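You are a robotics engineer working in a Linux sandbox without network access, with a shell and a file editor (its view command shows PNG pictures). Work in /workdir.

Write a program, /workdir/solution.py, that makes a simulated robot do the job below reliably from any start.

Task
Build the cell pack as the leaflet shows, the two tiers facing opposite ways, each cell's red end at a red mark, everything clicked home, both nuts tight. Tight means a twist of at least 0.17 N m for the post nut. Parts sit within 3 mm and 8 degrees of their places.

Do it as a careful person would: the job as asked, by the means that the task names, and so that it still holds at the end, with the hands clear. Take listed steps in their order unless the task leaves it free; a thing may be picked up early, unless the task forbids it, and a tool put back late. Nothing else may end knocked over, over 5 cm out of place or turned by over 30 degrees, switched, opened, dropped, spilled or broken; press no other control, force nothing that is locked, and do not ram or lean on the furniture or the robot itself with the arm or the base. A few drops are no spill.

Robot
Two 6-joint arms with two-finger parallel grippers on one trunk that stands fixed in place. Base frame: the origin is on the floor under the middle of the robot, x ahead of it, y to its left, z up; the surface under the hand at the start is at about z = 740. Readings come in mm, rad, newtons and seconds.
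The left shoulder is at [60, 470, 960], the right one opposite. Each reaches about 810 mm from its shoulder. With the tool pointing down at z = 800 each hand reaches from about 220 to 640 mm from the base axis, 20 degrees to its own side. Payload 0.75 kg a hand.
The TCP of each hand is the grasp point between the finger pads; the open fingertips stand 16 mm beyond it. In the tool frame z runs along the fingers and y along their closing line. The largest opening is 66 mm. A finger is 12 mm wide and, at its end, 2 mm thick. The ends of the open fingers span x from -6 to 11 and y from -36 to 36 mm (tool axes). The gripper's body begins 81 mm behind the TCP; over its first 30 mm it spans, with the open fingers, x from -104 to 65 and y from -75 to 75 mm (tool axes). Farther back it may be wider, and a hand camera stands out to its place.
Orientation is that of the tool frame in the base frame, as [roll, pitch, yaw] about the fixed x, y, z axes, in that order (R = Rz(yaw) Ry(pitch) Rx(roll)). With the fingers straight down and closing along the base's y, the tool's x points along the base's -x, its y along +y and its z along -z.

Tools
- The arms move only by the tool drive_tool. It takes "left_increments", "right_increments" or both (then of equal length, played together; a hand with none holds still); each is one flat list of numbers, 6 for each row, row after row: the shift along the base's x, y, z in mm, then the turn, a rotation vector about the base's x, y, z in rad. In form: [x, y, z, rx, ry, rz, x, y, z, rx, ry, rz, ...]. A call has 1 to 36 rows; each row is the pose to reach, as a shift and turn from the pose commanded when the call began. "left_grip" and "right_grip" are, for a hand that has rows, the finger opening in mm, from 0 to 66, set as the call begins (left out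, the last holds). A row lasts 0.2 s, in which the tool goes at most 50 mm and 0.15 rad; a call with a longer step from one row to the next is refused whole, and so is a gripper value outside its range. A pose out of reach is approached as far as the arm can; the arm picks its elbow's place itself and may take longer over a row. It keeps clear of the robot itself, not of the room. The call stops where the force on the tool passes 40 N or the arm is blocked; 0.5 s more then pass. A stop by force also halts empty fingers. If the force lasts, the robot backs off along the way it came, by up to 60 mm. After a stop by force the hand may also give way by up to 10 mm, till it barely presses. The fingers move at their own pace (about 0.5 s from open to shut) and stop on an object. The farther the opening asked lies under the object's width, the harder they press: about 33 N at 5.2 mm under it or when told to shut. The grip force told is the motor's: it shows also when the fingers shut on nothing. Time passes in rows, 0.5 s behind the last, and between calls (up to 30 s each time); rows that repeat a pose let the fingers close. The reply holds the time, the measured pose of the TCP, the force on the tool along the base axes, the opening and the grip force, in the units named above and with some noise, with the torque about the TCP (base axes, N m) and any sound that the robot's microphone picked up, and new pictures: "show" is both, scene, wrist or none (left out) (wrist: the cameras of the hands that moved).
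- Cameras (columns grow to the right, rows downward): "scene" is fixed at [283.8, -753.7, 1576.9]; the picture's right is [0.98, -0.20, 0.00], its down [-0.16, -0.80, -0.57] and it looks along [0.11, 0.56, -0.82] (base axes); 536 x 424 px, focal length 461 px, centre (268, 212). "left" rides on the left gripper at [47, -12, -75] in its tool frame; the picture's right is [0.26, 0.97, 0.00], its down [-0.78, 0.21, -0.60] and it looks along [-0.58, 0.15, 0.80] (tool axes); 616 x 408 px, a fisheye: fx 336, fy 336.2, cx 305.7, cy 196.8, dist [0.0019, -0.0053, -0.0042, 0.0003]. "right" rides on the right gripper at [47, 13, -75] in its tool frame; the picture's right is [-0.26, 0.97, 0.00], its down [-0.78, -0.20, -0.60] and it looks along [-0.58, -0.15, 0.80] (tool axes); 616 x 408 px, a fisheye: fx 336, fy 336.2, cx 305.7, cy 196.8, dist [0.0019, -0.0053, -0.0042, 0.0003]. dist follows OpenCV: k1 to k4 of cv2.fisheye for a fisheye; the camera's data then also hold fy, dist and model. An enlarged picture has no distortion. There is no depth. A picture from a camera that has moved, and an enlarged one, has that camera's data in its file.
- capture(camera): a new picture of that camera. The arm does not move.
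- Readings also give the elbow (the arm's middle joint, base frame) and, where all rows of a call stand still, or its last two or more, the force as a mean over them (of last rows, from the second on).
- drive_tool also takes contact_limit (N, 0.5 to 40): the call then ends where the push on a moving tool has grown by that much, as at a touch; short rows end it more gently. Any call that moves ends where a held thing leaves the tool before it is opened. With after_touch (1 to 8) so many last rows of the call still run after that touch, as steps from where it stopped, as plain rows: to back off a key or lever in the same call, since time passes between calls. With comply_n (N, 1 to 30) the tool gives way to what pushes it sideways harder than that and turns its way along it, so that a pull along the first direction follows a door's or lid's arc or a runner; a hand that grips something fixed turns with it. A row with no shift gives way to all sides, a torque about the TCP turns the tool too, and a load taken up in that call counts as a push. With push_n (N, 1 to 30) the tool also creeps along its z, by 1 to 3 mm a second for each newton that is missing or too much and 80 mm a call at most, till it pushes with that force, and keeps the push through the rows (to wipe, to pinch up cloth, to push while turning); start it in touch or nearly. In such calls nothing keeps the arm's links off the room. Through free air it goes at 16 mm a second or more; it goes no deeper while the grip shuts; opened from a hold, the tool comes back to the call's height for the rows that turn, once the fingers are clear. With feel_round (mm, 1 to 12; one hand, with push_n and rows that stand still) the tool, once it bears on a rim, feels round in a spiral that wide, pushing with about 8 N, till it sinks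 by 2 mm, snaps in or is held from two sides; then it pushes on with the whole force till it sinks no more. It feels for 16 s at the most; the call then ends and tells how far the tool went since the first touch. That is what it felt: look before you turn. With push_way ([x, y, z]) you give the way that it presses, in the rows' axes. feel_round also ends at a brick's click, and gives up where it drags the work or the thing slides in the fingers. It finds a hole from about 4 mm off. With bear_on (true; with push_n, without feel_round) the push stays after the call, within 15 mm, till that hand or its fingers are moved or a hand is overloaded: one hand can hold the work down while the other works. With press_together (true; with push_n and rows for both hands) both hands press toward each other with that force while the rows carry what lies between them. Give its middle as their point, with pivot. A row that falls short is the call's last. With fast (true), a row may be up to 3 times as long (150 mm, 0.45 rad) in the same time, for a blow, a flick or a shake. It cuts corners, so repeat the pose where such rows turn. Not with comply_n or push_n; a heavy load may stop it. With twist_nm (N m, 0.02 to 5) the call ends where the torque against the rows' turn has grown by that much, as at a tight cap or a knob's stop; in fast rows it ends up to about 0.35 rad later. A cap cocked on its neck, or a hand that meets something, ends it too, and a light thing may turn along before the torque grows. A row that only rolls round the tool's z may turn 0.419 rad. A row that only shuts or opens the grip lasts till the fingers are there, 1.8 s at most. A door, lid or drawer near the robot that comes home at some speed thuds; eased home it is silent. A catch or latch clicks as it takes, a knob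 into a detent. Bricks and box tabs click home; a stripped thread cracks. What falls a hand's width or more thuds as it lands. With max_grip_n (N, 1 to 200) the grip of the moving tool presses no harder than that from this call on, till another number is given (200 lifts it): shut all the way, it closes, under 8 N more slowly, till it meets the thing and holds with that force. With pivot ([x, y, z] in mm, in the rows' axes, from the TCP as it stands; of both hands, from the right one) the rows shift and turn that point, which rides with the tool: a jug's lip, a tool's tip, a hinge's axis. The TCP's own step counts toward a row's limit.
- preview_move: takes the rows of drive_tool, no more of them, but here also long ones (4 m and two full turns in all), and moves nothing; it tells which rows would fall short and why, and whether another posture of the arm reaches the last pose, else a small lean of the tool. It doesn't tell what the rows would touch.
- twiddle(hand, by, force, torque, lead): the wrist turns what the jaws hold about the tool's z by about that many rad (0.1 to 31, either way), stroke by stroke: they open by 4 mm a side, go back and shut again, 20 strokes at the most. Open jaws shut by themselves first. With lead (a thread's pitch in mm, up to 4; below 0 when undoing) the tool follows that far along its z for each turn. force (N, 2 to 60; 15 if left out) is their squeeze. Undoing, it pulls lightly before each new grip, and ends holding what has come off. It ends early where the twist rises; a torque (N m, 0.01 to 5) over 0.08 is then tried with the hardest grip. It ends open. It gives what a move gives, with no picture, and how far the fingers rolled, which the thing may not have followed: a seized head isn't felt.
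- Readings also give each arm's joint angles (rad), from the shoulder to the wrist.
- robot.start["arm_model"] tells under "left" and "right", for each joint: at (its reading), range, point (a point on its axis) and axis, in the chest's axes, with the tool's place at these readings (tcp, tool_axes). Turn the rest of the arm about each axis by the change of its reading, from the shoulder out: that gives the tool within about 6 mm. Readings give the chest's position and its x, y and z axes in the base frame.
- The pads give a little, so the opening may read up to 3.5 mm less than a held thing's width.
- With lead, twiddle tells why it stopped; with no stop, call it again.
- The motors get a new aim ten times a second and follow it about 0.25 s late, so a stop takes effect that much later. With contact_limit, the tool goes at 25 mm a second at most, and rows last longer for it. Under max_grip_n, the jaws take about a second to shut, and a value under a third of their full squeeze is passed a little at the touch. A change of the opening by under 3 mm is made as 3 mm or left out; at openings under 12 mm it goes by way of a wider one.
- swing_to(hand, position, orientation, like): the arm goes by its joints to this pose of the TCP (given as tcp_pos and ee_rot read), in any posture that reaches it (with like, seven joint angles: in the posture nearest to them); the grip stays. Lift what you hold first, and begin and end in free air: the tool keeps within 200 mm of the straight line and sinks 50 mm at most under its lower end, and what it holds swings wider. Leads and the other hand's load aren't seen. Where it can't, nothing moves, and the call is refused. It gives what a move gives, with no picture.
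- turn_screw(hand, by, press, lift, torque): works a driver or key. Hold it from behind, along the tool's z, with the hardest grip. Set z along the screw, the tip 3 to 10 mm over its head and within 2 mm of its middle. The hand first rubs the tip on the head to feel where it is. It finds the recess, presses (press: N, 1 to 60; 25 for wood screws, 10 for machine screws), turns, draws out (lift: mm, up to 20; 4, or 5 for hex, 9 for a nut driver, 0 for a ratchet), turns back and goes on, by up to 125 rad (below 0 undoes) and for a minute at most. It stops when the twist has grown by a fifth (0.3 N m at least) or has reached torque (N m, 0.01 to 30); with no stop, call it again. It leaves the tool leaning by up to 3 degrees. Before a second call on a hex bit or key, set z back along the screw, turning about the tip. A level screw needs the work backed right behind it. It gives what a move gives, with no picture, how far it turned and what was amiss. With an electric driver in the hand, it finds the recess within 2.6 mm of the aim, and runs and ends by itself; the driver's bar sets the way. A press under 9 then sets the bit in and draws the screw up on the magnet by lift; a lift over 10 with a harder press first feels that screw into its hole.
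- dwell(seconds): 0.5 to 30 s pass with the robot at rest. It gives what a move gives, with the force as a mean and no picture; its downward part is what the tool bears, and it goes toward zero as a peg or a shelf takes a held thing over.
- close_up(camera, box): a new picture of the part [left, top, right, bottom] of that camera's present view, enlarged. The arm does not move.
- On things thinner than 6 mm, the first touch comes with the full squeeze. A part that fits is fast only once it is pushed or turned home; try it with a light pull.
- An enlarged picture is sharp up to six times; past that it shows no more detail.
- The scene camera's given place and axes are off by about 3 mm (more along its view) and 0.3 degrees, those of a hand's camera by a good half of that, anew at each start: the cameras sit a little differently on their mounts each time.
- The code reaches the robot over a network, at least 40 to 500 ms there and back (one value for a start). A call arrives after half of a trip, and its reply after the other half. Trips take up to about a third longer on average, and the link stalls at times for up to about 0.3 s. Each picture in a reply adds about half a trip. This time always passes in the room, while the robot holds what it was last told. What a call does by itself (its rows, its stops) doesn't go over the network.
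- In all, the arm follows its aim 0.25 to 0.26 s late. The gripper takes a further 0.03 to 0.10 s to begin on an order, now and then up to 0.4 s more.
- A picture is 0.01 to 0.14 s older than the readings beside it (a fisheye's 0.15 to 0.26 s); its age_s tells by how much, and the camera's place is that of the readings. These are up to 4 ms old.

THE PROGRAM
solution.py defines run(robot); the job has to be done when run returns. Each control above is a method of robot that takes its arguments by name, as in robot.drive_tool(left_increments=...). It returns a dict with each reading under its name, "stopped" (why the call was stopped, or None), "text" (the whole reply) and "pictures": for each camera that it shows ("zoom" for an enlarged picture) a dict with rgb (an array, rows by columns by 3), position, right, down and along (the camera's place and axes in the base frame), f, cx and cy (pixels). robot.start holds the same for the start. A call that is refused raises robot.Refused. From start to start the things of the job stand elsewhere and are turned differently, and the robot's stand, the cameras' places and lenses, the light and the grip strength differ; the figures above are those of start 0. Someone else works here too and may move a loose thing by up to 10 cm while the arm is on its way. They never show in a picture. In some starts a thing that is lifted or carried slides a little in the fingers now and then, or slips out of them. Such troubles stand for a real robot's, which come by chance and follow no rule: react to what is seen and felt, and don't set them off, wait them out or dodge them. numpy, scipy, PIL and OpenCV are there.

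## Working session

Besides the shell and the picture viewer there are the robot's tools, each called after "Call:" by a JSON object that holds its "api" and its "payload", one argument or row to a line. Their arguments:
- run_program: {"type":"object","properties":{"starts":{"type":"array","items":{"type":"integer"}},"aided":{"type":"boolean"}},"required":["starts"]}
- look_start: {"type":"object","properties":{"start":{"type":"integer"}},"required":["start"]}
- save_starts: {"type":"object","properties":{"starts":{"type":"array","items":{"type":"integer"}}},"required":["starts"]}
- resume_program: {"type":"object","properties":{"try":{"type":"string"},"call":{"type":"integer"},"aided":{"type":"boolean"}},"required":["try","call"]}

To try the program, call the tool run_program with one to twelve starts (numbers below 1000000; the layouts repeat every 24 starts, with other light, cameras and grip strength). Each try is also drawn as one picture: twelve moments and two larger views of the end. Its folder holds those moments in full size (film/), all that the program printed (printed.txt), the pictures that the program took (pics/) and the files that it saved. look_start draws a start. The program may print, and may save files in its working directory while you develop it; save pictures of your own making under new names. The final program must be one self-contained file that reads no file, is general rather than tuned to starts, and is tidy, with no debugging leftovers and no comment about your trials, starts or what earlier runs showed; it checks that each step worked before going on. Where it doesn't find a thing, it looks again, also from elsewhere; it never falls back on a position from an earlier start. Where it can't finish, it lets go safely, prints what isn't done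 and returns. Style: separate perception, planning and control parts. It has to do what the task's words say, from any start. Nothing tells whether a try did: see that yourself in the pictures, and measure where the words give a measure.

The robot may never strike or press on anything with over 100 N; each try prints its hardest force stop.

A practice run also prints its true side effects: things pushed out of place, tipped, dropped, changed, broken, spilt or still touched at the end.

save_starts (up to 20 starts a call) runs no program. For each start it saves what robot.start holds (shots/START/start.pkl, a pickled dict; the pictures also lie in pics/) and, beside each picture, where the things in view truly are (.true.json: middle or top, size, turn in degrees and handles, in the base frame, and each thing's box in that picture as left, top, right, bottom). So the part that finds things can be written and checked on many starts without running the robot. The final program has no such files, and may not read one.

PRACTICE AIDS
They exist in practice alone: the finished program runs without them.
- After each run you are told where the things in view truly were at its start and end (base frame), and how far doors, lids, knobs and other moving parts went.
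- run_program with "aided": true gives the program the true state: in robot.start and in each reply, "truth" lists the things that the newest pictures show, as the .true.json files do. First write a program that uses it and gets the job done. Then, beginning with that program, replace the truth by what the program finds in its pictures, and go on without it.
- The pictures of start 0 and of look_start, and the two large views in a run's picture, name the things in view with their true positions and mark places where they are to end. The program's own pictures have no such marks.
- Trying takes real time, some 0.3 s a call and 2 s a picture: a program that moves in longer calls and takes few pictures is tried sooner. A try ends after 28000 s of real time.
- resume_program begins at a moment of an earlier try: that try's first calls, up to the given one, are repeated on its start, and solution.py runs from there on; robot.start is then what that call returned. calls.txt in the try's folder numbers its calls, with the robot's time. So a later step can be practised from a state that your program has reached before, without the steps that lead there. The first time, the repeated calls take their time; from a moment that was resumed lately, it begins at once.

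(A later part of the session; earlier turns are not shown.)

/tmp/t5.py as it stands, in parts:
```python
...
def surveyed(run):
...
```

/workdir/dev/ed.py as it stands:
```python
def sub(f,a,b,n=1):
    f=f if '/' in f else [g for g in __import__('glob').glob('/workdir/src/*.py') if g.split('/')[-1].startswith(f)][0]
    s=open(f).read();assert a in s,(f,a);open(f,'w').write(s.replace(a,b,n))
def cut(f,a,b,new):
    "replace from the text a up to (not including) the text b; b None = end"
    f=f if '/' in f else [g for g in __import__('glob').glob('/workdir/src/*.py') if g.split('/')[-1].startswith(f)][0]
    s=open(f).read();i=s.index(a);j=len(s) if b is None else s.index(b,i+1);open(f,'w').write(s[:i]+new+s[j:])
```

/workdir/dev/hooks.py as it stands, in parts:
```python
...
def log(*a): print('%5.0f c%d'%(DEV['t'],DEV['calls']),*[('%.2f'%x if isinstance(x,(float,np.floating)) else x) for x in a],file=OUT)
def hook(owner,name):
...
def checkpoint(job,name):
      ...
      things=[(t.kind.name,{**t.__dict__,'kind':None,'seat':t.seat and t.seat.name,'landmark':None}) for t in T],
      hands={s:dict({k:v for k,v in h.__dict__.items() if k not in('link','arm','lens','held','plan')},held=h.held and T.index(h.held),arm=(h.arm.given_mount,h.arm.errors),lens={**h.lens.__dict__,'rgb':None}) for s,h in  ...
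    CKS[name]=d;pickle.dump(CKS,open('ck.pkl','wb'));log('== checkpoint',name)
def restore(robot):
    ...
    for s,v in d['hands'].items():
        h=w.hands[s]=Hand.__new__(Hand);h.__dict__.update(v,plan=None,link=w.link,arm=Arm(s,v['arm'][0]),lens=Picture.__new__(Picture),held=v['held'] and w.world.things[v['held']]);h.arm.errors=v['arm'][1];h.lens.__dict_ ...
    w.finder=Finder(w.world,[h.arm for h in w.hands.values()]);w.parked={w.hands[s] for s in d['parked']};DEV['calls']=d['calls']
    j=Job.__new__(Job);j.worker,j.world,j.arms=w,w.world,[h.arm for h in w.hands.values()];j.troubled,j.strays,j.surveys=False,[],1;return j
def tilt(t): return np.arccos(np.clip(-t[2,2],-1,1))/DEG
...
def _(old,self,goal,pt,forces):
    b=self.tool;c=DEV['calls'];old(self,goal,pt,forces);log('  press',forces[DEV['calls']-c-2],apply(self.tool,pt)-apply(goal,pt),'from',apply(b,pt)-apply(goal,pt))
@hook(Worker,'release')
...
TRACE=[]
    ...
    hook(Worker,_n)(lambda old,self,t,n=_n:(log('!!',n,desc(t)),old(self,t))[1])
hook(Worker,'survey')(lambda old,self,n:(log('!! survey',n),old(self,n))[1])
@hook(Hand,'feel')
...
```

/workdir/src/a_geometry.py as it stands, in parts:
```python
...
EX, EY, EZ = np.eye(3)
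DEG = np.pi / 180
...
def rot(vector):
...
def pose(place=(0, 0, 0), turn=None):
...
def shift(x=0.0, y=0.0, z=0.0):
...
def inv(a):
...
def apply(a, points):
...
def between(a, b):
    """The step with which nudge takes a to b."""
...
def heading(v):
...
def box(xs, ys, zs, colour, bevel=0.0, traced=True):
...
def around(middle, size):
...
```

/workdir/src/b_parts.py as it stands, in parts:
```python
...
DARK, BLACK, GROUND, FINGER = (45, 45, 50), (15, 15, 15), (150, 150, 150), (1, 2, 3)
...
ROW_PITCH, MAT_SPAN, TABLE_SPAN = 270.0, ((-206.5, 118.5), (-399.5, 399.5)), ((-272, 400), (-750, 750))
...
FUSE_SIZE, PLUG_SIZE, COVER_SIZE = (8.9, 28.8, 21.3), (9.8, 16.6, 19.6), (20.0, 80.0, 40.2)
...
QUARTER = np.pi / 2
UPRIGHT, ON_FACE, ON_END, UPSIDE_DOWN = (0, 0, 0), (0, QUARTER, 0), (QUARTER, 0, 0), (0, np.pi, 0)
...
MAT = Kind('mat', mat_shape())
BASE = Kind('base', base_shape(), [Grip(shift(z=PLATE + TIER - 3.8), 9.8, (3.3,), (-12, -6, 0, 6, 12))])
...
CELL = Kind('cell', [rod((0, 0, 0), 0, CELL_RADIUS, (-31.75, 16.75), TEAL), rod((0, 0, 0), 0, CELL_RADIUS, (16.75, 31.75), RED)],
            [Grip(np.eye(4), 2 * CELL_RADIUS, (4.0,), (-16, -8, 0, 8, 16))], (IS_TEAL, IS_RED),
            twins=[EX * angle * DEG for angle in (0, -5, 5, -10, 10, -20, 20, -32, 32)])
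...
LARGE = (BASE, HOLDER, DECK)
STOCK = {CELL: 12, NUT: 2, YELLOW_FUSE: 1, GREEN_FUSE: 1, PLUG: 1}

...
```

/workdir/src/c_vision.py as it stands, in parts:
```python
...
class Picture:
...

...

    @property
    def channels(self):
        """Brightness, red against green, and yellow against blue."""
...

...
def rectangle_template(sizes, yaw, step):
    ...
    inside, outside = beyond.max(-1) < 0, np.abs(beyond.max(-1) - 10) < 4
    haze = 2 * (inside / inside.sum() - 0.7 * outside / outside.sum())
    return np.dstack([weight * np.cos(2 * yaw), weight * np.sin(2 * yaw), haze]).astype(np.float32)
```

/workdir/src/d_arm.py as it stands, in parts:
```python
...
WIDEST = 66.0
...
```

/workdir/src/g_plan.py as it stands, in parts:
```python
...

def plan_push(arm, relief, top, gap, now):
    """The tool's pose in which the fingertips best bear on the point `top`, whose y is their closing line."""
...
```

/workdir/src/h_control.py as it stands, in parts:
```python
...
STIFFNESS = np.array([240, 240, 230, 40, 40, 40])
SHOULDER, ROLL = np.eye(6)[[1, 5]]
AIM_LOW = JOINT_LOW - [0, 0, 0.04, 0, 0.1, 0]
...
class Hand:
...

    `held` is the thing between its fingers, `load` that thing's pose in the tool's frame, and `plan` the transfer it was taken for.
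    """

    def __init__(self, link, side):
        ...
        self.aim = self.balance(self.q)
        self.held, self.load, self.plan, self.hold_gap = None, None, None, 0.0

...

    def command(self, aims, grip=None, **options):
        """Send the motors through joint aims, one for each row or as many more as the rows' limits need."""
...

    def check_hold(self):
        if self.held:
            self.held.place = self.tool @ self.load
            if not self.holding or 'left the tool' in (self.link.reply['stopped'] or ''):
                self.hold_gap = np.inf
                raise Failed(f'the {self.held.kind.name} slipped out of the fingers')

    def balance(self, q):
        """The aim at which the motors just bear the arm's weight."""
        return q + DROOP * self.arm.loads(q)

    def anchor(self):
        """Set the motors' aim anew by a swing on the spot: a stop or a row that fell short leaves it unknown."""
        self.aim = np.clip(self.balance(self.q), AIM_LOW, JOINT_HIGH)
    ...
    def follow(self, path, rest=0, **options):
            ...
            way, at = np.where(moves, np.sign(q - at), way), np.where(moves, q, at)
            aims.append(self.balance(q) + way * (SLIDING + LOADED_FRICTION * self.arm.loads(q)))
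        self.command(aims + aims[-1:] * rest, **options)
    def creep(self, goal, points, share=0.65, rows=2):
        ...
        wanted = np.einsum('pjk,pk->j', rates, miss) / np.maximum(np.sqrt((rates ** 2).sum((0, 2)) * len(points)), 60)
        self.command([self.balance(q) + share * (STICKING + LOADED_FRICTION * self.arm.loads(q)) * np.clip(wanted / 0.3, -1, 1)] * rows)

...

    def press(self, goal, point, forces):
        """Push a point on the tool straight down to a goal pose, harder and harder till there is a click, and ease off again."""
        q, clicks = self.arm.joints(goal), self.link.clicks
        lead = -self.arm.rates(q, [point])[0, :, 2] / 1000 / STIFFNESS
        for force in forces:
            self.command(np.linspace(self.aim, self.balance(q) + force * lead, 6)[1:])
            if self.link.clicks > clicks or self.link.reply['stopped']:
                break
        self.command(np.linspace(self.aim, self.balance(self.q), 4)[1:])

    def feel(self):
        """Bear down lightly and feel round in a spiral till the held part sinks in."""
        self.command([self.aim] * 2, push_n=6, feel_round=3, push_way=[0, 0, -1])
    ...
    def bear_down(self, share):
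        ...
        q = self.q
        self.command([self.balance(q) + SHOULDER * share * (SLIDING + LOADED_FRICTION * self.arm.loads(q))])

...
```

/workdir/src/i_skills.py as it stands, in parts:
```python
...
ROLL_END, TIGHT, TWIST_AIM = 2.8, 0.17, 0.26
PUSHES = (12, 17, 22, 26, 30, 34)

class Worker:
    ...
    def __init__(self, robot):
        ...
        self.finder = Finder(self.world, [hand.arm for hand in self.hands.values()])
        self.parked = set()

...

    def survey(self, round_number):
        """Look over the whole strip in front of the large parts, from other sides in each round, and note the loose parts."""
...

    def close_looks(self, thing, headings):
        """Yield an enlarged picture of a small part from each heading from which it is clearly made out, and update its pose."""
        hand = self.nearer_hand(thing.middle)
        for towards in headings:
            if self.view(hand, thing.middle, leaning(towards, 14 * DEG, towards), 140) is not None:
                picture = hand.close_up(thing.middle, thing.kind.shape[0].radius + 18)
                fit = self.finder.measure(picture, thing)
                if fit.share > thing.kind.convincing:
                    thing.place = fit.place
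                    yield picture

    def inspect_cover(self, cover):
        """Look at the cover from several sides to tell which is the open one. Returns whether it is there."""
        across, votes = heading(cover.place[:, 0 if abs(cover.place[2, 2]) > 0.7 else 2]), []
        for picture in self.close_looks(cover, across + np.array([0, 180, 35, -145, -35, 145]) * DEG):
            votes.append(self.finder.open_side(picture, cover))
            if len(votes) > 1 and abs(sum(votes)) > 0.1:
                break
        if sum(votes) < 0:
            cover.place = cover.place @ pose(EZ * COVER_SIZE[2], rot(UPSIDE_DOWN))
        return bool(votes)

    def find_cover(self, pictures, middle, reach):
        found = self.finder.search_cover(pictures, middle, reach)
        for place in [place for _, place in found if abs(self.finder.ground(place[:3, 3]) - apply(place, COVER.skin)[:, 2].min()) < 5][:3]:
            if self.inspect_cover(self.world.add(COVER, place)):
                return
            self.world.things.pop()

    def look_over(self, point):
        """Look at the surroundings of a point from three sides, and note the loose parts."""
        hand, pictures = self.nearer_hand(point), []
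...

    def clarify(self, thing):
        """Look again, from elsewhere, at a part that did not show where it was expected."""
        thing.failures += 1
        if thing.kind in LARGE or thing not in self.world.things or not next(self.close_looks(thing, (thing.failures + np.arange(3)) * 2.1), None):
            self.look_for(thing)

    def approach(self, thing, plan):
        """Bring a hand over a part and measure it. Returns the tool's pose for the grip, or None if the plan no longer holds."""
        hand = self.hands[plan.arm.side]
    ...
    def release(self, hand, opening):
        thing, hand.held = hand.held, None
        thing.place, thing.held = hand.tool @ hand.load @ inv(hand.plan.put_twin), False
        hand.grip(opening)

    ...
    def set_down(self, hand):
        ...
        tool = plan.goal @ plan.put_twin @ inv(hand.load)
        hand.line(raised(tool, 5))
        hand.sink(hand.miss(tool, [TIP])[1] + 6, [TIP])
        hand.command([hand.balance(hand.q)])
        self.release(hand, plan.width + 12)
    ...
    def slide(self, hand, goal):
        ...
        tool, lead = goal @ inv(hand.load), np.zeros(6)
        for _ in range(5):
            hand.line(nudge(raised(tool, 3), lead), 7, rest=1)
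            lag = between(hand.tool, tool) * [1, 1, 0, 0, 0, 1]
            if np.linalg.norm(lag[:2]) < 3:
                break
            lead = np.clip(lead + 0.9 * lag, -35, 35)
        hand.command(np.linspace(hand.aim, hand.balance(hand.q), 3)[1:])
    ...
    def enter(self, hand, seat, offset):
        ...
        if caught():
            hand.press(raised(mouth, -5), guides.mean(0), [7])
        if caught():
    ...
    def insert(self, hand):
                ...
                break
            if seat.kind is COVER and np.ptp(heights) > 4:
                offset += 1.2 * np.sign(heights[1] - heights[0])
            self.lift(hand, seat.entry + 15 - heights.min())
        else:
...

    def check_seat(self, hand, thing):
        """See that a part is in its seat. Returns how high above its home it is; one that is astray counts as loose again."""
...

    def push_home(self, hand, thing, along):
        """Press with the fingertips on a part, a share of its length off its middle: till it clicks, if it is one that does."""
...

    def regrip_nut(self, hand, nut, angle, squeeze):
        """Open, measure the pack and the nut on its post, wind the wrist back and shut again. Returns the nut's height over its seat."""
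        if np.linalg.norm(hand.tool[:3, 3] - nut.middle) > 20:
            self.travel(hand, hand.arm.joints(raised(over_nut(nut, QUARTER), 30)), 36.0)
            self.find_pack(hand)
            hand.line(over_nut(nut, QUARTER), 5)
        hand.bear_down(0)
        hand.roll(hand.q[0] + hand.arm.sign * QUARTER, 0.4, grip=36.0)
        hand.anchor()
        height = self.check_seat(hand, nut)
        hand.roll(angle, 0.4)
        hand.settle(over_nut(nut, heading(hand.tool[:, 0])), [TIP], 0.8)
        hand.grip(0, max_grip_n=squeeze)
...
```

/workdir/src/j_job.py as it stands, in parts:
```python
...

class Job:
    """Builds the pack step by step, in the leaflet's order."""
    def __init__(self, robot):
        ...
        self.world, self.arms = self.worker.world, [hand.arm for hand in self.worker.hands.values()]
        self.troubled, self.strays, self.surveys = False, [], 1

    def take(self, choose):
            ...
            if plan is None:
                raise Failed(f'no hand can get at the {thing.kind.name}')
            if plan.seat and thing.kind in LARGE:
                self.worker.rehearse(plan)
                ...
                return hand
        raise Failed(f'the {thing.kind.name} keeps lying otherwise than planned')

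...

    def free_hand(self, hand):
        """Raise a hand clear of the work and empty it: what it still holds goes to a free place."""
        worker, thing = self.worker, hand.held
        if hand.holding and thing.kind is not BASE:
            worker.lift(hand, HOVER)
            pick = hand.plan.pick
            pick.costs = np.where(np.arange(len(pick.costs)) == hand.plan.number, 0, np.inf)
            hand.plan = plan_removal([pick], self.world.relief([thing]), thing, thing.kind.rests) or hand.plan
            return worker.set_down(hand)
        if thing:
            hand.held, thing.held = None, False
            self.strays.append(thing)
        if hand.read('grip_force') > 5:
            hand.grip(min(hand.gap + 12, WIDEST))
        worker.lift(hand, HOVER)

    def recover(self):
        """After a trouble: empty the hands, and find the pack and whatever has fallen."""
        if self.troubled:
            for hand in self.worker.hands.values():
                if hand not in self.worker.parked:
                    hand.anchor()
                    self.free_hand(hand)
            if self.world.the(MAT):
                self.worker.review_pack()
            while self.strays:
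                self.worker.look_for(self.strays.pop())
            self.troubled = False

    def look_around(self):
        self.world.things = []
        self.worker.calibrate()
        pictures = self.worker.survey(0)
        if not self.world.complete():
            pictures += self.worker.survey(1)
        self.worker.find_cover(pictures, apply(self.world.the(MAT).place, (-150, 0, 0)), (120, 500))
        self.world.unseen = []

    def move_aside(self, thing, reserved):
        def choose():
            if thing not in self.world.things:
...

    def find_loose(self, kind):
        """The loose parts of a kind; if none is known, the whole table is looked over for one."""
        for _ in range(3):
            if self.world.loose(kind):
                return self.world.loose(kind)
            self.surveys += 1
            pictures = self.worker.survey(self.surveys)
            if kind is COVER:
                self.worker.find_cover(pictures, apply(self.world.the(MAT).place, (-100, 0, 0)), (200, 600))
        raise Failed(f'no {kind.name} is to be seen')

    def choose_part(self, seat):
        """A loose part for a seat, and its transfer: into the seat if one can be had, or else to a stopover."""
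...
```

```bash
cd /workdir; cat > /tmp/e2.py <<'E'
exec(open('/workdir/dev/ed.py').read())
sub('c',"haze = 2 * (inside","haze = 3 * (inside")
# control
sub('h',"""    `held` is the thing between its fingers, `load` that thing's pose in the tool's frame, and `plan` the transfer it was taken for.
""","""    `held` is the thing between its fingers, `load` that thing's pose in the tool's frame, and `plan` the transfer it was taken for.
    `lost` lists the things that have slipped from it.
""")
sub('h',"self.held, self.load, self.plan, self.hold_gap = None, None, None, 0.0","self.held, self.load, self.plan, self.hold_gap, self.lost = None, None, None, 0.0, []")
cut('h',"    @property\n    def holding","    def command","")
cut('h',"    def check_hold","    def balance",'''    def check_hold(self):
        if self.held:
            self.held.place = self.tool @ self.load
            if abs(self.gap - self.hold_gap) > 3 or 'left the tool' in (self.link.reply['stopped'] or ''):
                self.lost.append(self.let_go())
                raise Failed(f'the {self.lost[-1].kind.name} slipped out of the fingers')

    def let_go(self):
        thing, self.held = self.held, None
        thing.held = False
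        return thing

''')
sub('h',"    def anchor(self):",'''    def friction(self, q, unloaded):
        return unloaded + LOADED_FRICTION * self.arm.loads(q)

    def anchor(self):''')
sub('h',"way * (SLIDING + LOADED_FRICTION * self.arm.loads(q))","way * self.friction(q, SLIDING)")
sub('h',"share * (STICKING + LOADED_FRICTION * self.arm.loads(q))","share * self.friction(q, STICKING)")
sub('h',"SHOULDER * share * (SLIDING + LOADED_FRICTION * self.arm.loads(q))","SHOULDER * share * self.friction(q, SLIDING)")
cut('h',"    def press(","    def feel",'''    def press(self, goal, point, forces):
        """Push a point on the tool straight down to a goal pose, harder and harder till there is a click, and ease off again."""
        q, clicks = self.arm.joints(goal), self.link.clicks
        lead = -self.arm.rates(q, [point])[0, :, 2] / 1000 / STIFFNESS
        idle = self.balance(q) + PRESSING * np.sign(lead) * self.friction(q, SLIDING)
        for force in forces:
            self.command(np.linspace(self.aim, idle + force * lead, 6 if force < FIRM else 2)[1:])
            if self.link.clicks > clicks or self.link.reply['stopped']:
                break
        self.command(np.linspace(self.aim, self.balance(self.q), 4)[1:])

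''')
sub('h',"SHOULDER, ROLL =","""# The share of each joint's friction that a push has to overcome, and the force from which a push is given in one go.
PRESSING, FIRM = np.array([0, 0.85, 1, 0, 0, 0]), 35
SHOULDER, ROLL =""")
# planning
cut('g',"def plan_push",None,'''def plan_push(arm, relief, top, gap, yaws, now):
    """The tool's pose in which the fingertips best bear on the point `top`, closing along its y turned by one of some yaws."""
    tools = []
    for yaw, lean in product(yaws, LEANS):
        turn = rot(EZ * yaw) @ rot(EY * lean) @ DOWN
        corner = TIP + 5 * EX * np.sign(-turn[2, 0]) * (abs(lean) > 0.01)
        tools.append(top @ pose(-turn @ corner, turn))
    tools = np.array(tools)
    costs = reach_costs(arm, tools, 25) + [2 * (1 + tool[2, 2]) + 0.1 * np.linalg.norm(between(now, tool)[3:]) for tool in tools]
    costs[relief.room(raised(tools, 1), hand_cloud(gap, gap)[1:], Relief.TIGHT[1:]) < 0] = np.inf
    return tools[costs.argmin()] if np.isfinite(costs.min()) else None
''')
# skills
sub('i',"PUSHES = (12, 17, 22, 26, 30, 34)","PUSHES, FIRM_PUSHES, LIGHT_PUSH = (6, 11, 16, 21, 26, 31), (11, 21, 42), (9,)")
sub('i',"self.parked = set()","self.parked, self.sweeps = set(), 0")
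cut('i',"    def survey(","    def close_looks",'''    def survey(self, depth, wanted=None):
        """Note the loose parts up to a depth behind the table's edge, looking till every spot has shown or a wanted kind turns up."""
        spots, pictures = self.finder.open_ground(depth), []
        while len(spots) and not self.world.loose(wanted):
            near = spots[np.linalg.norm(spots - spots[0], axis=1) < 190]
            target = near[np.linalg.norm(near - near.mean(0), axis=1).argmin()]
            hand, self.sweeps = self.nearer_hand(target), self.sweeps + 1
            yaw, towards = hand.arm.sign * np.array([(-120, 60), (0, 180), (60, -120), (-60, 120)][self.sweeps % 4]) * DEG
            picture = self.view(hand, target, leaning(yaw, 12 * DEG, towards), 230)
            spots = spots[np.linalg.norm(spots - target, axis=1) > 35]
            if picture is not None:
                self.finder.scan(picture)
                pictures.append(picture)
                spots = spots[~self.finder.shows_well(picture, spots)]
        return pictures

''')
cut('i',"    def close_looks","    def look_over",'''    def close_looks(self, thing, headings):
        """Measure a small part from one heading after the other. Yields each enlarged picture, and how much of the part it shows."""
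        hand = self.nearer_hand(thing.middle)
        for towards in headings:
            if self.view(hand, thing.middle, leaning(towards, 14 * DEG, towards), 140) is not None:
                picture = hand.close_up(thing.middle, thing.kind.shape[0].radius + 18)
                fit = self.finder.measure(picture, thing)
                if fit.share > thing.kind.convincing:
                    thing.place = fit.place
                yield picture, fit.count * (fit.share > thing.kind.convincing)

    def inspect_cover(self, cover):
        """Look at the cover from several sides to tell which is the open one. Returns whether it is there."""
        across, votes, misses = heading(cover.place[:, 0 if abs(cover.place[2, 2]) > 0.7 else 2]), [], 0
        for picture, count in self.close_looks(cover, across + np.array([0, 180, 35, -145, -35, 145]) * DEG):
            if count > 95:
                votes.append(self.finder.open_side(picture, cover))
            misses += count <= 95
            if misses > len(votes) + 2 or (len(votes) > 1 and abs(sum(votes)) > 0.1):
                break
        if sum(votes) < 0:
            cover.place = cover.place @ pose(EZ * COVER_SIZE[2], rot(UPSIDE_DOWN))
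        return len(votes) > 1

    def find_cover(self, pictures, middle, reach):
        for _, place in self.finder.search_cover(pictures, middle, reach)[:4]:
            if self.inspect_cover(self.world.add(COVER, place)):
                return
            self.world.things.pop()

''')
cut('i',"    def clarify","    def approach",'''    def clarify(self, thing):
        """Look again, from elsewhere, at a part that did not show where it was expected."""
        thing.failures += 1
        if thing.kind in LARGE or thing not in self.world.things \\
                or not any(count for _, count in self.close_looks(thing, (thing.failures + np.arange(3)) * 2.1)):
            self.look_for(thing)

''')
sub('i',"""        thing, hand.held = hand.held, None
        thing.place, thing.held = hand.tool @ hand.load @ inv(hand.plan.put_twin), False
""","        hand.let_go().place = hand.tool @ hand.load @ inv(hand.plan.put_twin)\n")
sub('i',"""        hand.line(raised(tool, 5))
        hand.sink(hand.miss(tool, [TIP])[1] + 6, [TIP])
""","""        hand.line(raised(tool, 5), 6)
        above = hand.miss(tool, [TIP])[1]
        if above < 11:
            hand.sink(above + 6, [TIP])
        if hand.miss(tool, [TIP])[1] > 7:
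            self.world.unseen.append(([box(around(0, 90), around(0, 90), (-10, above), GROUND)], shift(*points.mean(0))))
            raise Failed(f'something lies on the place for the {thing.kind.name}')
""")
sub('i',"guides.mean(0), [7])","guides.mean(0), [3])")
sub('i',"""        \"\"\"Put the held part into its seat and let go of it. A cover that rides on one end is tried farther towards that end.\"\"\"""",
"""        \"\"\"Put the held part into its seat and let go of it. A cover that rides on one end, and so draws the hand towards its
        other end, is tried farther towards the first.
        \"\"\"""")
sub('i',"""            if seat.kind is COVER and np.ptp(heights) > 4:
                offset += 1.2 * np.sign(heights[1] - heights[0])
""","""            if seat.kind is COVER:
                drawn = between(self.seated(hand), hand.tool)[1] - offset
                offset += 1.2 * np.clip((heights[1] - heights[0]) / 4 - drawn / 2, -1, 1)
""")
cut('i',"    def push_home","    def regrip_nut",'''    def inspect_seat(self, hand, thing):
        """Check a part in its seat from one side after the other, till it shows there. Returns how high above its home it is."""
        for towards in (-20, -75, 35):
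            self.view(hand, thing.middle, leaning(hand.arm.sign * (towards + 20) * DEG, 30 * DEG, hand.arm.sign * towards * DEG), 170)
            height = self.measure_seated(hand, thing)
            if height is not None:
                return height
        self.unseat(thing)

    def push_home(self, hand, thing, along, forces):
        """Press with the fingertips on a part, a share of its length off its middle: till it clicks, if it is one that does."""
        seat, clicks = thing.seat, self.link.clicks
        gap, yaws = (8.0, (0, np.pi)) if thing.kind is CELL else (3.0, np.arange(0, 360, 20) * DEG)
        top = shift(*along * np.diff(seat.guides, axis=0)[0] * (thing.kind in (CELL, COVER)) + EZ * seat.top)
        tool = plan_push(hand.arm, self.world.relief(), thing.place @ top, gap, yaws, hand.tool)
        if tool is None:
            raise Failed(f'the fingertips cannot get at the {thing.kind.name}')
        on_part, step = inv(thing.place) @ tool, between(hand.tool, raised(tool, seat.give + 8))
        if np.linalg.norm(step[3:]) > 0.3 or np.linalg.norm(step[:2]) > 25 or step[2] > 0:
            self.travel(hand, hand.arm.joints(raised(tool, seat.give + 22)), 30.0)
            self.find_pack(hand)
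        tool, point = thing.place @ on_part, apply(inv(on_part), top[:3, 3])
        touch = raised(tool, seat.give + 2)
        hand.line(raised(touch, 6), 4, grip=gap)
        hand.align(touch, [point], 1.2)
        hand.sink(hand.miss(touch, [point])[1] + 2, [point])
        hand.press(tool, point, forces if seat.clicks else LIGHT_PUSH)
        thing.clicked = self.link.clicks > clicks
        self.lift(hand, 30)

    def secure(self, hand, thing):
        """Make a part that is in its seat fast there: clicked home, lying flat, or screwed tight."""
        seat = thing.seat
        if thing.kind is NUT:
            self.tighten(hand, thing, self.run_down(hand, thing))
            hand.grip(36.0)
            return self.lift(hand, 25)
        for along, forces in ((0, PUSHES), (0.25, FIRM_PUSHES), (-0.25, FIRM_PUSHES)):
            if not thing.clicked and (seat.clicks or along):
                if thing.kind is not CELL and hand.arm.sign * thing.middle[1] < -10:
                    hand = self.nearer_hand(thing.middle)
                    self.engage(hand)
                self.push_home(hand, thing, along, forces)
            height = 0.0 if thing.clicked else self.inspect_seat(hand, thing)
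            if thing.clicked or (height < 2 and not seat.clicks):
                return
        if height > 0.7:
            raise Failed(f'the {seat.name} is not home')

''')
cut('i',"    def check_seat","    def inspect_seat",'''    def measure_seated(self, hand, thing):
        """How high above its home a part is, or None if it doesn't show in its seat."""
        seat = thing.seat
        self.find_pack(hand)
        picture = hand.picture() if thing.kind in LARGE else hand.close_up(thing.middle, thing.kind.shape[0].radius + 16)
        fit, place = self.finder.fit_seated(picture, thing, min(seat.entry, 11))
        in_line = np.linalg.norm(place[:2, 3]) < 2.5 and place[2, 2] > np.cos(8 * DEG)
        low = place[2, 3] < (seat.entry + 1 if thing.kind is NUT else seat.give + 6)
        return place[2, 3] if fit.share > thing.kind.convincing - 0.1 and in_line and low else None

    @staticmethod
    def unseat(thing):
        """Count a part that is astray as loose again."""
        thing.place, thing.seat = raised(thing.place, thing.seat.entry / 2), None
        raise Failed(f'the {thing.kind.name} does not sit in its place')

''')
sub('i',"""        height = self.check_seat(hand, nut)
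        hand.roll(angle, 0.4)
""","""        height = self.measure_seated(hand, nut)
        if height is None:
            self.lift(hand, 25)
            height = self.inspect_seat(hand, nut)
            self.reach_nut(hand, nut)
        hand.roll(angle, 0.4)
""")
sub('i',"""        if np.linalg.norm(hand.tool[:3, 3] - nut.middle) > 20:
            self.travel(hand, hand.arm.joints(raised(over_nut(nut, QUARTER), 30)), 36.0)
            self.find_pack(hand)
            hand.line(over_nut(nut, QUARTER), 5)
""","""        if np.linalg.norm(hand.tool[:3, 3] - nut.middle) > 20:
            self.reach_nut(hand, nut)
""")
sub('i',"    def regrip_nut",'''    def reach_nut(self, hand, nut):
        """Bring the open fingers down round a nut on its post."""
        self.travel(hand, hand.arm.joints(raised(over_nut(nut, QUARTER), 30)), 36.0)
        self.find_pack(hand)
        hand.line(over_nut(nut, QUARTER), 5)

    def regrip_nut''')
# job
sub('j',"self.troubled, self.strays, self.surveys = False, [], 1","self.troubled = False")
cut('j',"        for _ in range(5):\n            thing, plan = choose()","            if plan.seat and","""        for _ in range(5):
            thing, plan = choose()
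            if plan is None:
                self.worker.clarify(thing)
                continue
""")
sub('j',"raise Failed(f'the {thing.kind.name} keeps lying otherwise than planned')","raise Failed(f'no hand can get at the {thing.kind.name}')")
cut('j',"    def free_hand","    def move_aside",'''    def free_hand(self, hand):
        """Raise a hand clear of the work and empty it: what it still holds goes to a free place."""
        worker, thing = self.worker, hand.held
        if thing and thing.kind is not BASE:
            worker.lift(hand, HOVER)
            pick = hand.plan.pick
            pick.costs = np.where(np.arange(len(pick.costs)) == hand.plan.number, 0, np.inf)
            hand.plan = plan_removal([pick], self.world.relief([thing]), thing, thing.kind.rests) or hand.plan
            return worker.set_down(hand)
        if thing:
            hand.let_go()
        if hand.read('grip_force') > 5:
            hand.grip(min(hand.gap + 12, WIDEST))
        worker.lift(hand, HOVER)

    def recover(self):
        """After a trouble: empty the hands, and find the pack and whatever has fallen."""
        if self.troubled:
            for hand in self.worker.hands.values():
                if hand not in self.worker.parked:
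                    hand.anchor()
                    self.free_hand(hand)
            if self.world.the(MAT):
                self.worker.review_pack()
            for hand in self.worker.hands.values():
                while hand.lost:
                    self.worker.look_for(hand.lost.pop())
            self.troubled = False

    def search(self, depth, wanted=None):
        """Look over the table for the loose parts, the clear cover too if that is missing."""
        pictures = self.worker.survey(depth, wanted)
        if pictures and not self.world.the(COVER):
            self.worker.find_cover(pictures, apply(self.world.the(MAT).place, (TABLE_SPAN[0][0] + depth / 2, 0, 0)), (depth / 2, 520))

    def look_around(self):
        self.world.things = []
        self.worker.calibrate()
        self.search(FRONT_STRIP)
        if not self.world.complete():
            self.search(WHOLE_DEPTH)
        self.world.unseen = []

''')
sub('j',"class Job:","FRONT_STRIP, WHOLE_DEPTH = 220, 380\n\n\nclass Job:")
cut('j',"    def find_loose","    def choose_part",'''    def find_loose(self, kind):
        """The loose parts of a kind; if none is known, the whole table is looked over for one."""
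        if not self.world.loose(kind):
            self.search(WHOLE_DEPTH, kind)
        if not self.world.loose(kind):
            raise Failed(f'no {kind.name} is to be seen')
        return self.world.loose(kind)

''')
sub('b',"GREEN_FUSE: 1, PLUG: 1}","GREEN_FUSE: 1, PLUG: 1, COVER: 1}")
sub('dev/hooks.py',"j.troubled,j.strays,j.surveys=False,[],1","j.troubled=False;w.sweeps=0")
sub('dev/hooks.py',"h.__dict__.update(v,plan=None,","h.__dict__.update(v,plan=None,lost=[],")
sub('dev/hooks.py',"'held','plan')}","'held','plan','lost')}")
sub('dev/hooks.py',"hook(Worker,'survey')(lambda old,self,n:(log('!! survey',n),old(self,n))[1])","""@hook(Worker,'survey')
def _(old,self,*a): log('!! survey 0',a[0]);r=old(self,*a);log('  surveyed',len(r),len(self.world.things));return r
@hook(Finder,'search_cover')
def _(old,*a): r=old(*a);log('  covers',['%.2f(%.0f %.0f %.0f)'%(s,*apply(p,COVER.shape[0].middle)) for s,p in r[:4]]);return r
@hook(Hand,'let_go')
def _(old,self): log('  let go',self.held.kind.name,self.gap);return old(self)""")
sub('dev/hooks.py',"""b=self.tool;c=DEV['calls'];old(self,goal,pt,forces);log('  press',forces[DEV['calls']-c-2],apply(self.tool,pt)-apply(goal,pt),'from',apply(b,pt)-apply(goal,pt))""",
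"""b=self.tool;c=DEV['calls'];old(self,goal,pt,forces);log('  press',forces[min(DEV['calls']-c-2,len(forces)-1)],apply(self.tool,pt)-apply(goal,pt),'from',apply(b,pt)-apply(goal,pt),'tilt%.0f'%tilt(goal),TRACE[-2][4][:3].round())""")
E
python3 /tmp/e2.py; cat > /tmp/t9.py <<'E'
__name__='x';exec(open('/tmp/t5.py').read())
import copy
for run in ('041_start0','041_start10','041_start8'):
  A,P,W=surveyed(run);W.unseen=World().unseen
  for depth in (220,380):
    w=Worker.__new__(Worker);w.world=W;w.finder=Finder(W,list(A.values()));w.sweeps=0;w.finder.scan=lambda p:None
    class H: pass
    w.hands={s:H() for s in A};out=[]
    for s in A: w.hands[s].arm=A[s]
    def view(hand,target,wish,d):
        q=plan_view(hand.arm,W.relief(),target,wish,d);out.append(target[:2].round().astype(int).tolist())
        if q is None: return None
        p=copy.copy([p for p in P if p.arm is hand.arm][0]);p.q=q;p.recalibrate();return p
    w.view=view;print(run,depth,len(w.finder.open_ground(depth)),len(w.survey(depth)),out if run.endswith('t0') else '')
E
python3 /tmp/t9.py
```

```text
041_start0 220 271 17 [[322, 361], [321, 241], [351, 211], [261, 272], [320, 31], [319, -29], [320, 121], [258, -148], [408, -209], [409, -59], [318, -269], [287, -329], [377, -299], [316, -539], [376, -509], [256, -568], [255, -628]]
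041_start0 380 334 21 [[322, 361], [532, 330], [591, 269], [321, 241], [261, 272], [380, 31], [590, 29], [379, -59], [379, -119], [319, -59], [439, 0], [258, -178], [618, -211], [619, -121], [347, -359], [287, -389], [616, -481], [617, -421], [316, -539], [285, -599], [376, -569]]
041_start10 220 271 17 
041_start10 380 337 26 
041_start8 220 271 17 
041_start8 380 334 24 
```

```bash
cd /workdir; wc -l src/*.py dev/hooks.py dev/x6.py; grep -n "check_seat\|holding\|strays\|outline_template\|FRONT_STRIP" src/*.py dev/hooks.py dev/x6.py; cat dev/x6.py; cat dev/mock.py | head -60
```

```text
   152 src/a_geometry.py
   197 src/b_parts.py
   305 src/c_vision.py
   186 src/d_arm.py
   122 src/e_world.py
   329 src/f_find.py
   241 src/g_plan.py
   244 src/h_control.py
   483 src/i_skills.py
   194 src/j_job.py
   124 dev/hooks.py
    14 dev/x6.py
  2591 total
src/j_job.py:7:FRONT_STRIP, WHOLE_DEPTH = 220, 380
src/j_job.py:84:        self.search(FRONT_STRIP)
SKIP=STOP=None
def run(robot):
    j=restore(robot) if RESUME else Job(robot);w=DEV['W']=j.worker
    steps=[('looked',j.look_around),('near',j.draw_base_near)]+[(s.name,lambda s=s:j.fill(s)) for s in LEAFLET if s.kind is not SKIP]+[('away',j.withdraw)]
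    if RESUME: steps=steps[[n for n,f in steps].index(RESUME_AT)+1:]
    try:
        for n,f in steps:
            j.persist(f);checkpoint(j,n)
            if n==STOP: break
            if n=='looked': log(*[desc(t) for t in w.world.things])
        print('built')
    except Failed as e: print('gave up at',n)
    except Exception: log(traceback.format_exc());print('crash',traceback.format_exc()[-300:])
    finally: dump(w)
# kinematic stand-in for the robot, only to catch python errors
import sys,pickle,numpy as np,runpy
from scipy.spatial.transform import Rotation as Rot
class Mock:
    class Refused(Exception): pass
    def __init__(s,n=0):
        s.start=pickle.load(open(f'/workdir/shots/{n}/start.pkl','rb'));s.r=dict(s.start);s.r['stopped']=None;s.r['text']='';s.n=0;s.M={}
        for h in('left','right'):
            p=s.start['pictures'][h];R,t=s.T(h);s.M[h]=(R.T@np.array([p['right'],p['down'],p['along']]).T,R.T@(p['position']-t))
    def T(s,h): return Rot.from_euler('xyz',s.r[h+'_ee_rot']).as_matrix(),np.array(s.r[h+'_tcp_pos'])
    def joints(s,h):
        a=s.G['Arm'](h,np.eye(4));R,t=s.T(h);s.r[h+'_joint angles']=np.insert(a.read_joints(s.G['pose'](t,R))*np.where([1,0,0,1,0,1],-a.sign,1),2,0).tolist()
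    def pic(s,h):
        p=dict(s.start['pictures'][h])
        if h=='scene': return p
        R,t=s.T(h);A=R@s.M[h][0];p.update(position=t+R@s.M[h][1],right=A[:,0],down=A[:,1],along=A[:,2]);return p
    def drive_tool(s,**k):
        s.n+=1;s.r['pictures']={}
        for h in('left','right'):
            if h+'_increments' in k:
                r=np.reshape(k[h+'_increments'],(-1,6));d=np.diff(np.vstack([np.zeros(6),r]),axis=0);assert len(r)<=36 and np.isfinite(r).all()
                assert np.linalg.norm(d[:,:3],axis=1).max()<=50
                Q=Rot.from_rotvec(np.vstack([np.zeros(3),r[:,3:]]));assert (Q[1:]*Q[:-1].inv()).magnitude().max()<=.15
                R,t=s.T(h);s.r[h+'_tcp_pos']=list(t+r[-1,:3]);s.r[h+'_ee_rot']=list((Rot.from_rotvec(r[-1,3:])*Rot.from_matrix(R)).as_euler('xyz'));s.r['t']+=.5+.2*len(r)
                s.joints(h)
                if h+'_grip' in k: s.r[h+'_finger_gap']=k[h+'_grip']
                s.r['pictures'][h]=s.pic(h)
        return dict(s.r)
    def close_up(s,camera,box): return {'pictures':{'zoom':s.pic(camera)},'text':'','stopped':None}
    def capture(s,camera): return {'pictures':{camera:s.pic(camera)},'text':'','stopped':None}
    def dwell(s,**k): return dict(s.r)
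    twiddle=swing_to=dwell
if __name__=='__main__':
    import os;os.makedirs('/tmp/mock',exist_ok=True);os.chdir('/tmp/mock');m=Mock();m.G={};exec(compile(open('/workdir/solution.py').read(),'/workdir/solution.py','exec'),m.G);m.G['run'](m);print('mock ok',m.n,m.r['t'])
```

```bash
cd /workdir; cat src/j_job.py
```

```text
# =====================================================================================
# The job
# =====================================================================================

FRONT_STRIP, WHOLE_DEPTH = 220, 380


class Job:
    """Builds the pack step by step, in the leaflet's order."""

    def __init__(self, robot):
        self.worker = Worker(robot)
        self.world, self.arms = self.worker.world, [hand.arm for hand in self.worker.hands.values()]
        self.troubled = False

    def take(self, choose):
        """Get hold of the part and by the plan that `choose` gives, choosing anew if a close look spoils the plan. Returns the hand."""
        for _ in range(5):
            thing, plan = choose()
            if plan is None:
                self.worker.clarify(thing)
                continue
            if plan.seat and thing.kind in LARGE:
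                self.worker.rehearse(plan)
            tool = self.worker.approach(thing, plan)
            if tool is not None:
                hand = self.worker.hands[plan.arm.side]
                self.worker.grasp(hand, thing, plan, tool)
                return hand
        raise Failed(f'no hand can get at the {thing.kind.name}')

    def persist(self, step, tries=6):
        """Do a step, and after a trouble put things in order and do it again."""
        for left in reversed(range(tries)):
            try:
                self.recover()
                return step()
            except Failed as trouble:
                print(f'Trouble: {trouble}.')
                self.troubled = True
                if not left:
                    raise

    def free_hand(self, hand):
        """Raise a hand clear of the work and empty it: what it still holds goes to a free place."""
        worker, thing = self.worker, hand.held
        if thing and thing.kind is not BASE:
            worker.lift(hand, HOVER)
            pick = hand.plan.pick
            pick.costs = np.where(np.arange(len(pick.costs)) == hand.plan.number, 0, np.inf)
            hand.plan = plan_removal([pick], self.world.relief([thing]), thing, thing.kind.rests) or hand.plan
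            return worker.set_down(hand)
        if thing:
            hand.let_go()
        if hand.read('grip_force') > 5:
            hand.grip(min(hand.gap + 12, WIDEST))
        worker.lift(hand, HOVER)

    def recover(self):
        """After a trouble: empty the hands, and find the pack and whatever has fallen."""
        if self.troubled:
            for hand in self.worker.hands.values():
                if hand not in self.worker.parked:
                    hand.anchor()
                    self.free_hand(hand)
            if self.world.the(MAT):
                self.worker.review_pack()
            for hand in self.worker.hands.values():
                while hand.lost:
                    self.worker.look_for(hand.lost.pop())
            self.troubled = False

    def search(self, depth, wanted=None):
        """Look over the table for the loose parts, the clear cover too if that is missing."""
        pictures = self.worker.survey(depth, wanted)
        if pictures and not self.world.the(COVER):
            self.worker.find_cover(pictures, apply(self.world.the(MAT).place, (TABLE_SPAN[0][0] + depth / 2, 0, 0)), (depth / 2, 520))

    def look_around(self):
        self.world.things = []
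        self.worker.calibrate()
        self.search(FRONT_STRIP)
        if not self.world.complete():
            self.search(WHOLE_DEPTH)
        self.world.unseen = []

    def move_aside(self, thing, reserved):
        def choose():
            if thing not in self.world.things:
                raise Failed(f'the {thing.kind.name} is not where it was')
            picks = pick_stances(self.arms, self.world.relief([thing]), thing)
            return thing, plan_removal(picks, self.world.relief([thing], reserved), thing, thing.kind.rests[:1 if thing.kind is NUT else 4])

        hand = self.take(choose)
        self.worker.lift(hand, 20)
        self.worker.set_down(hand)

    def draw_base_near(self):
        """Slide the base to where the hands can work on it from above."""
        base = self.world.the(BASE)
        for _ in range(10):
            goal, in_way = plan_workplace(self.arms, self.world)
            if goal is None:
                raise Failed('there is no room to work on the base')
            if in_way:
                self.move_aside(min(in_way, key=lambda thing: thing.kind is HOLDER), [([swept_by_base(base.place, goal, 20)], np.eye(4))])
            elif np.linalg.norm(goal[:2, 3] - base.place[:2, 3]) < 10:
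                return
            else:
                relief = self.world.relief([base])
                plan = cheapest(Transfer(pick, Stances(pick.arm, relief, BASE, goal, Stances.PUTTING, 1.0))
                                for pick in pick_stances(self.arms, relief, base))
                if plan is None:
                    raise Failed('no hand can get at the base')
                hand, tool = self.worker.hands[plan.arm.side], self.worker.approach(base, plan)
                if tool is not None and not plan_workplace(self.arms, self.world)[1]:
                    self.worker.grasp(hand, base, plan, tool)
                    self.worker.slide(hand, goal)
        raise Failed('the base does not get to its workplace')

    def find_loose(self, kind):
        """The loose parts of a kind; if none is known, the whole table is looked over for one."""
        if not self.world.loose(kind):
            self.search(WHOLE_DEPTH, kind)
        if not self.world.loose(kind):
            raise Failed(f'no {kind.name} is to be seen')
        return self.world.loose(kind)

    def choose_part(self, seat):
        """A loose part for a seat, and its transfer: into the seat if one can be had, or else to a stopover."""
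        things, options = self.find_loose(seat.kind), []
        things = [thing for thing in things if self.world.on_pack(thing)] or things
        puts = seat_stances(self.arms, self.world.relief(things), seat, self.world.the(BASE).place)
        for thing in sorted(things, key=lambda thing: (thing.failures, -thing.middle[1] * np.sign(seat.home[1, 3]))):
            picks = pick_stances(self.arms, self.world.relief([thing]), thing)
            plan = cheapest(Transfer(pick, put) for pick, put in zip(picks, puts))
            options.append((plan.cost + thing.failures if plan else np.inf, thing, picks, plan))
            if options[-1][0] < GOOD_ENOUGH:
                break
        _, thing, _, plan = min(options, key=lambda option: option[0])
        if plan:
            plan.seat = seat
            return thing, plan
        for _, thing, picks, _ in options:
            relief = self.world.relief([thing])
            plan = plan_stopover(picks, puts, relief, seat.kind, True) or plan_stopover(picks, puts, relief, seat.kind, False)
            if plan:
                break
        return thing, plan

    def fetch(self, seat):
        """Take up a part so that it can go into its seat. Returns the hand."""
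        for _ in range(4):
            hand = self.take(lambda: self.choose_part(seat))
            self.worker.lift(hand, 20)
            if hand.plan.seat:
                return hand
            self.worker.set_down(hand)
        raise Failed(f'the {seat.name} cannot be brought to its place')

    def fill(self, seat):
        if not self.world.seated_in(seat):
            self.worker.insert(self.fetch(seat))
        thing = self.world.seated_in(seat)
        hand = self.worker.working_hand(thing.middle)
        self.worker.engage(hand)
        self.worker.secure(hand, thing)

    def withdraw(self):
        for hand in self.worker.hands.values():
            self.worker.park(hand)

    def run(self):
        to_do = list(LEAFLET)
        try:
            self.persist(self.look_around, 3)
            self.persist(self.draw_base_near)
            while to_do:
                self.persist(lambda: self.fill(to_do[0]))
                to_do.pop(0)
        except Failed:
            print('Not done:', ', '.join(seat.name for seat in to_do))
        try:
            self.persist(self.withdraw, 3)
        except Failed:
            print('Not done: taking the hands away')
        if not to_do:
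            print('The pack is built.')


def run(robot):
    Job(robot).run()
```

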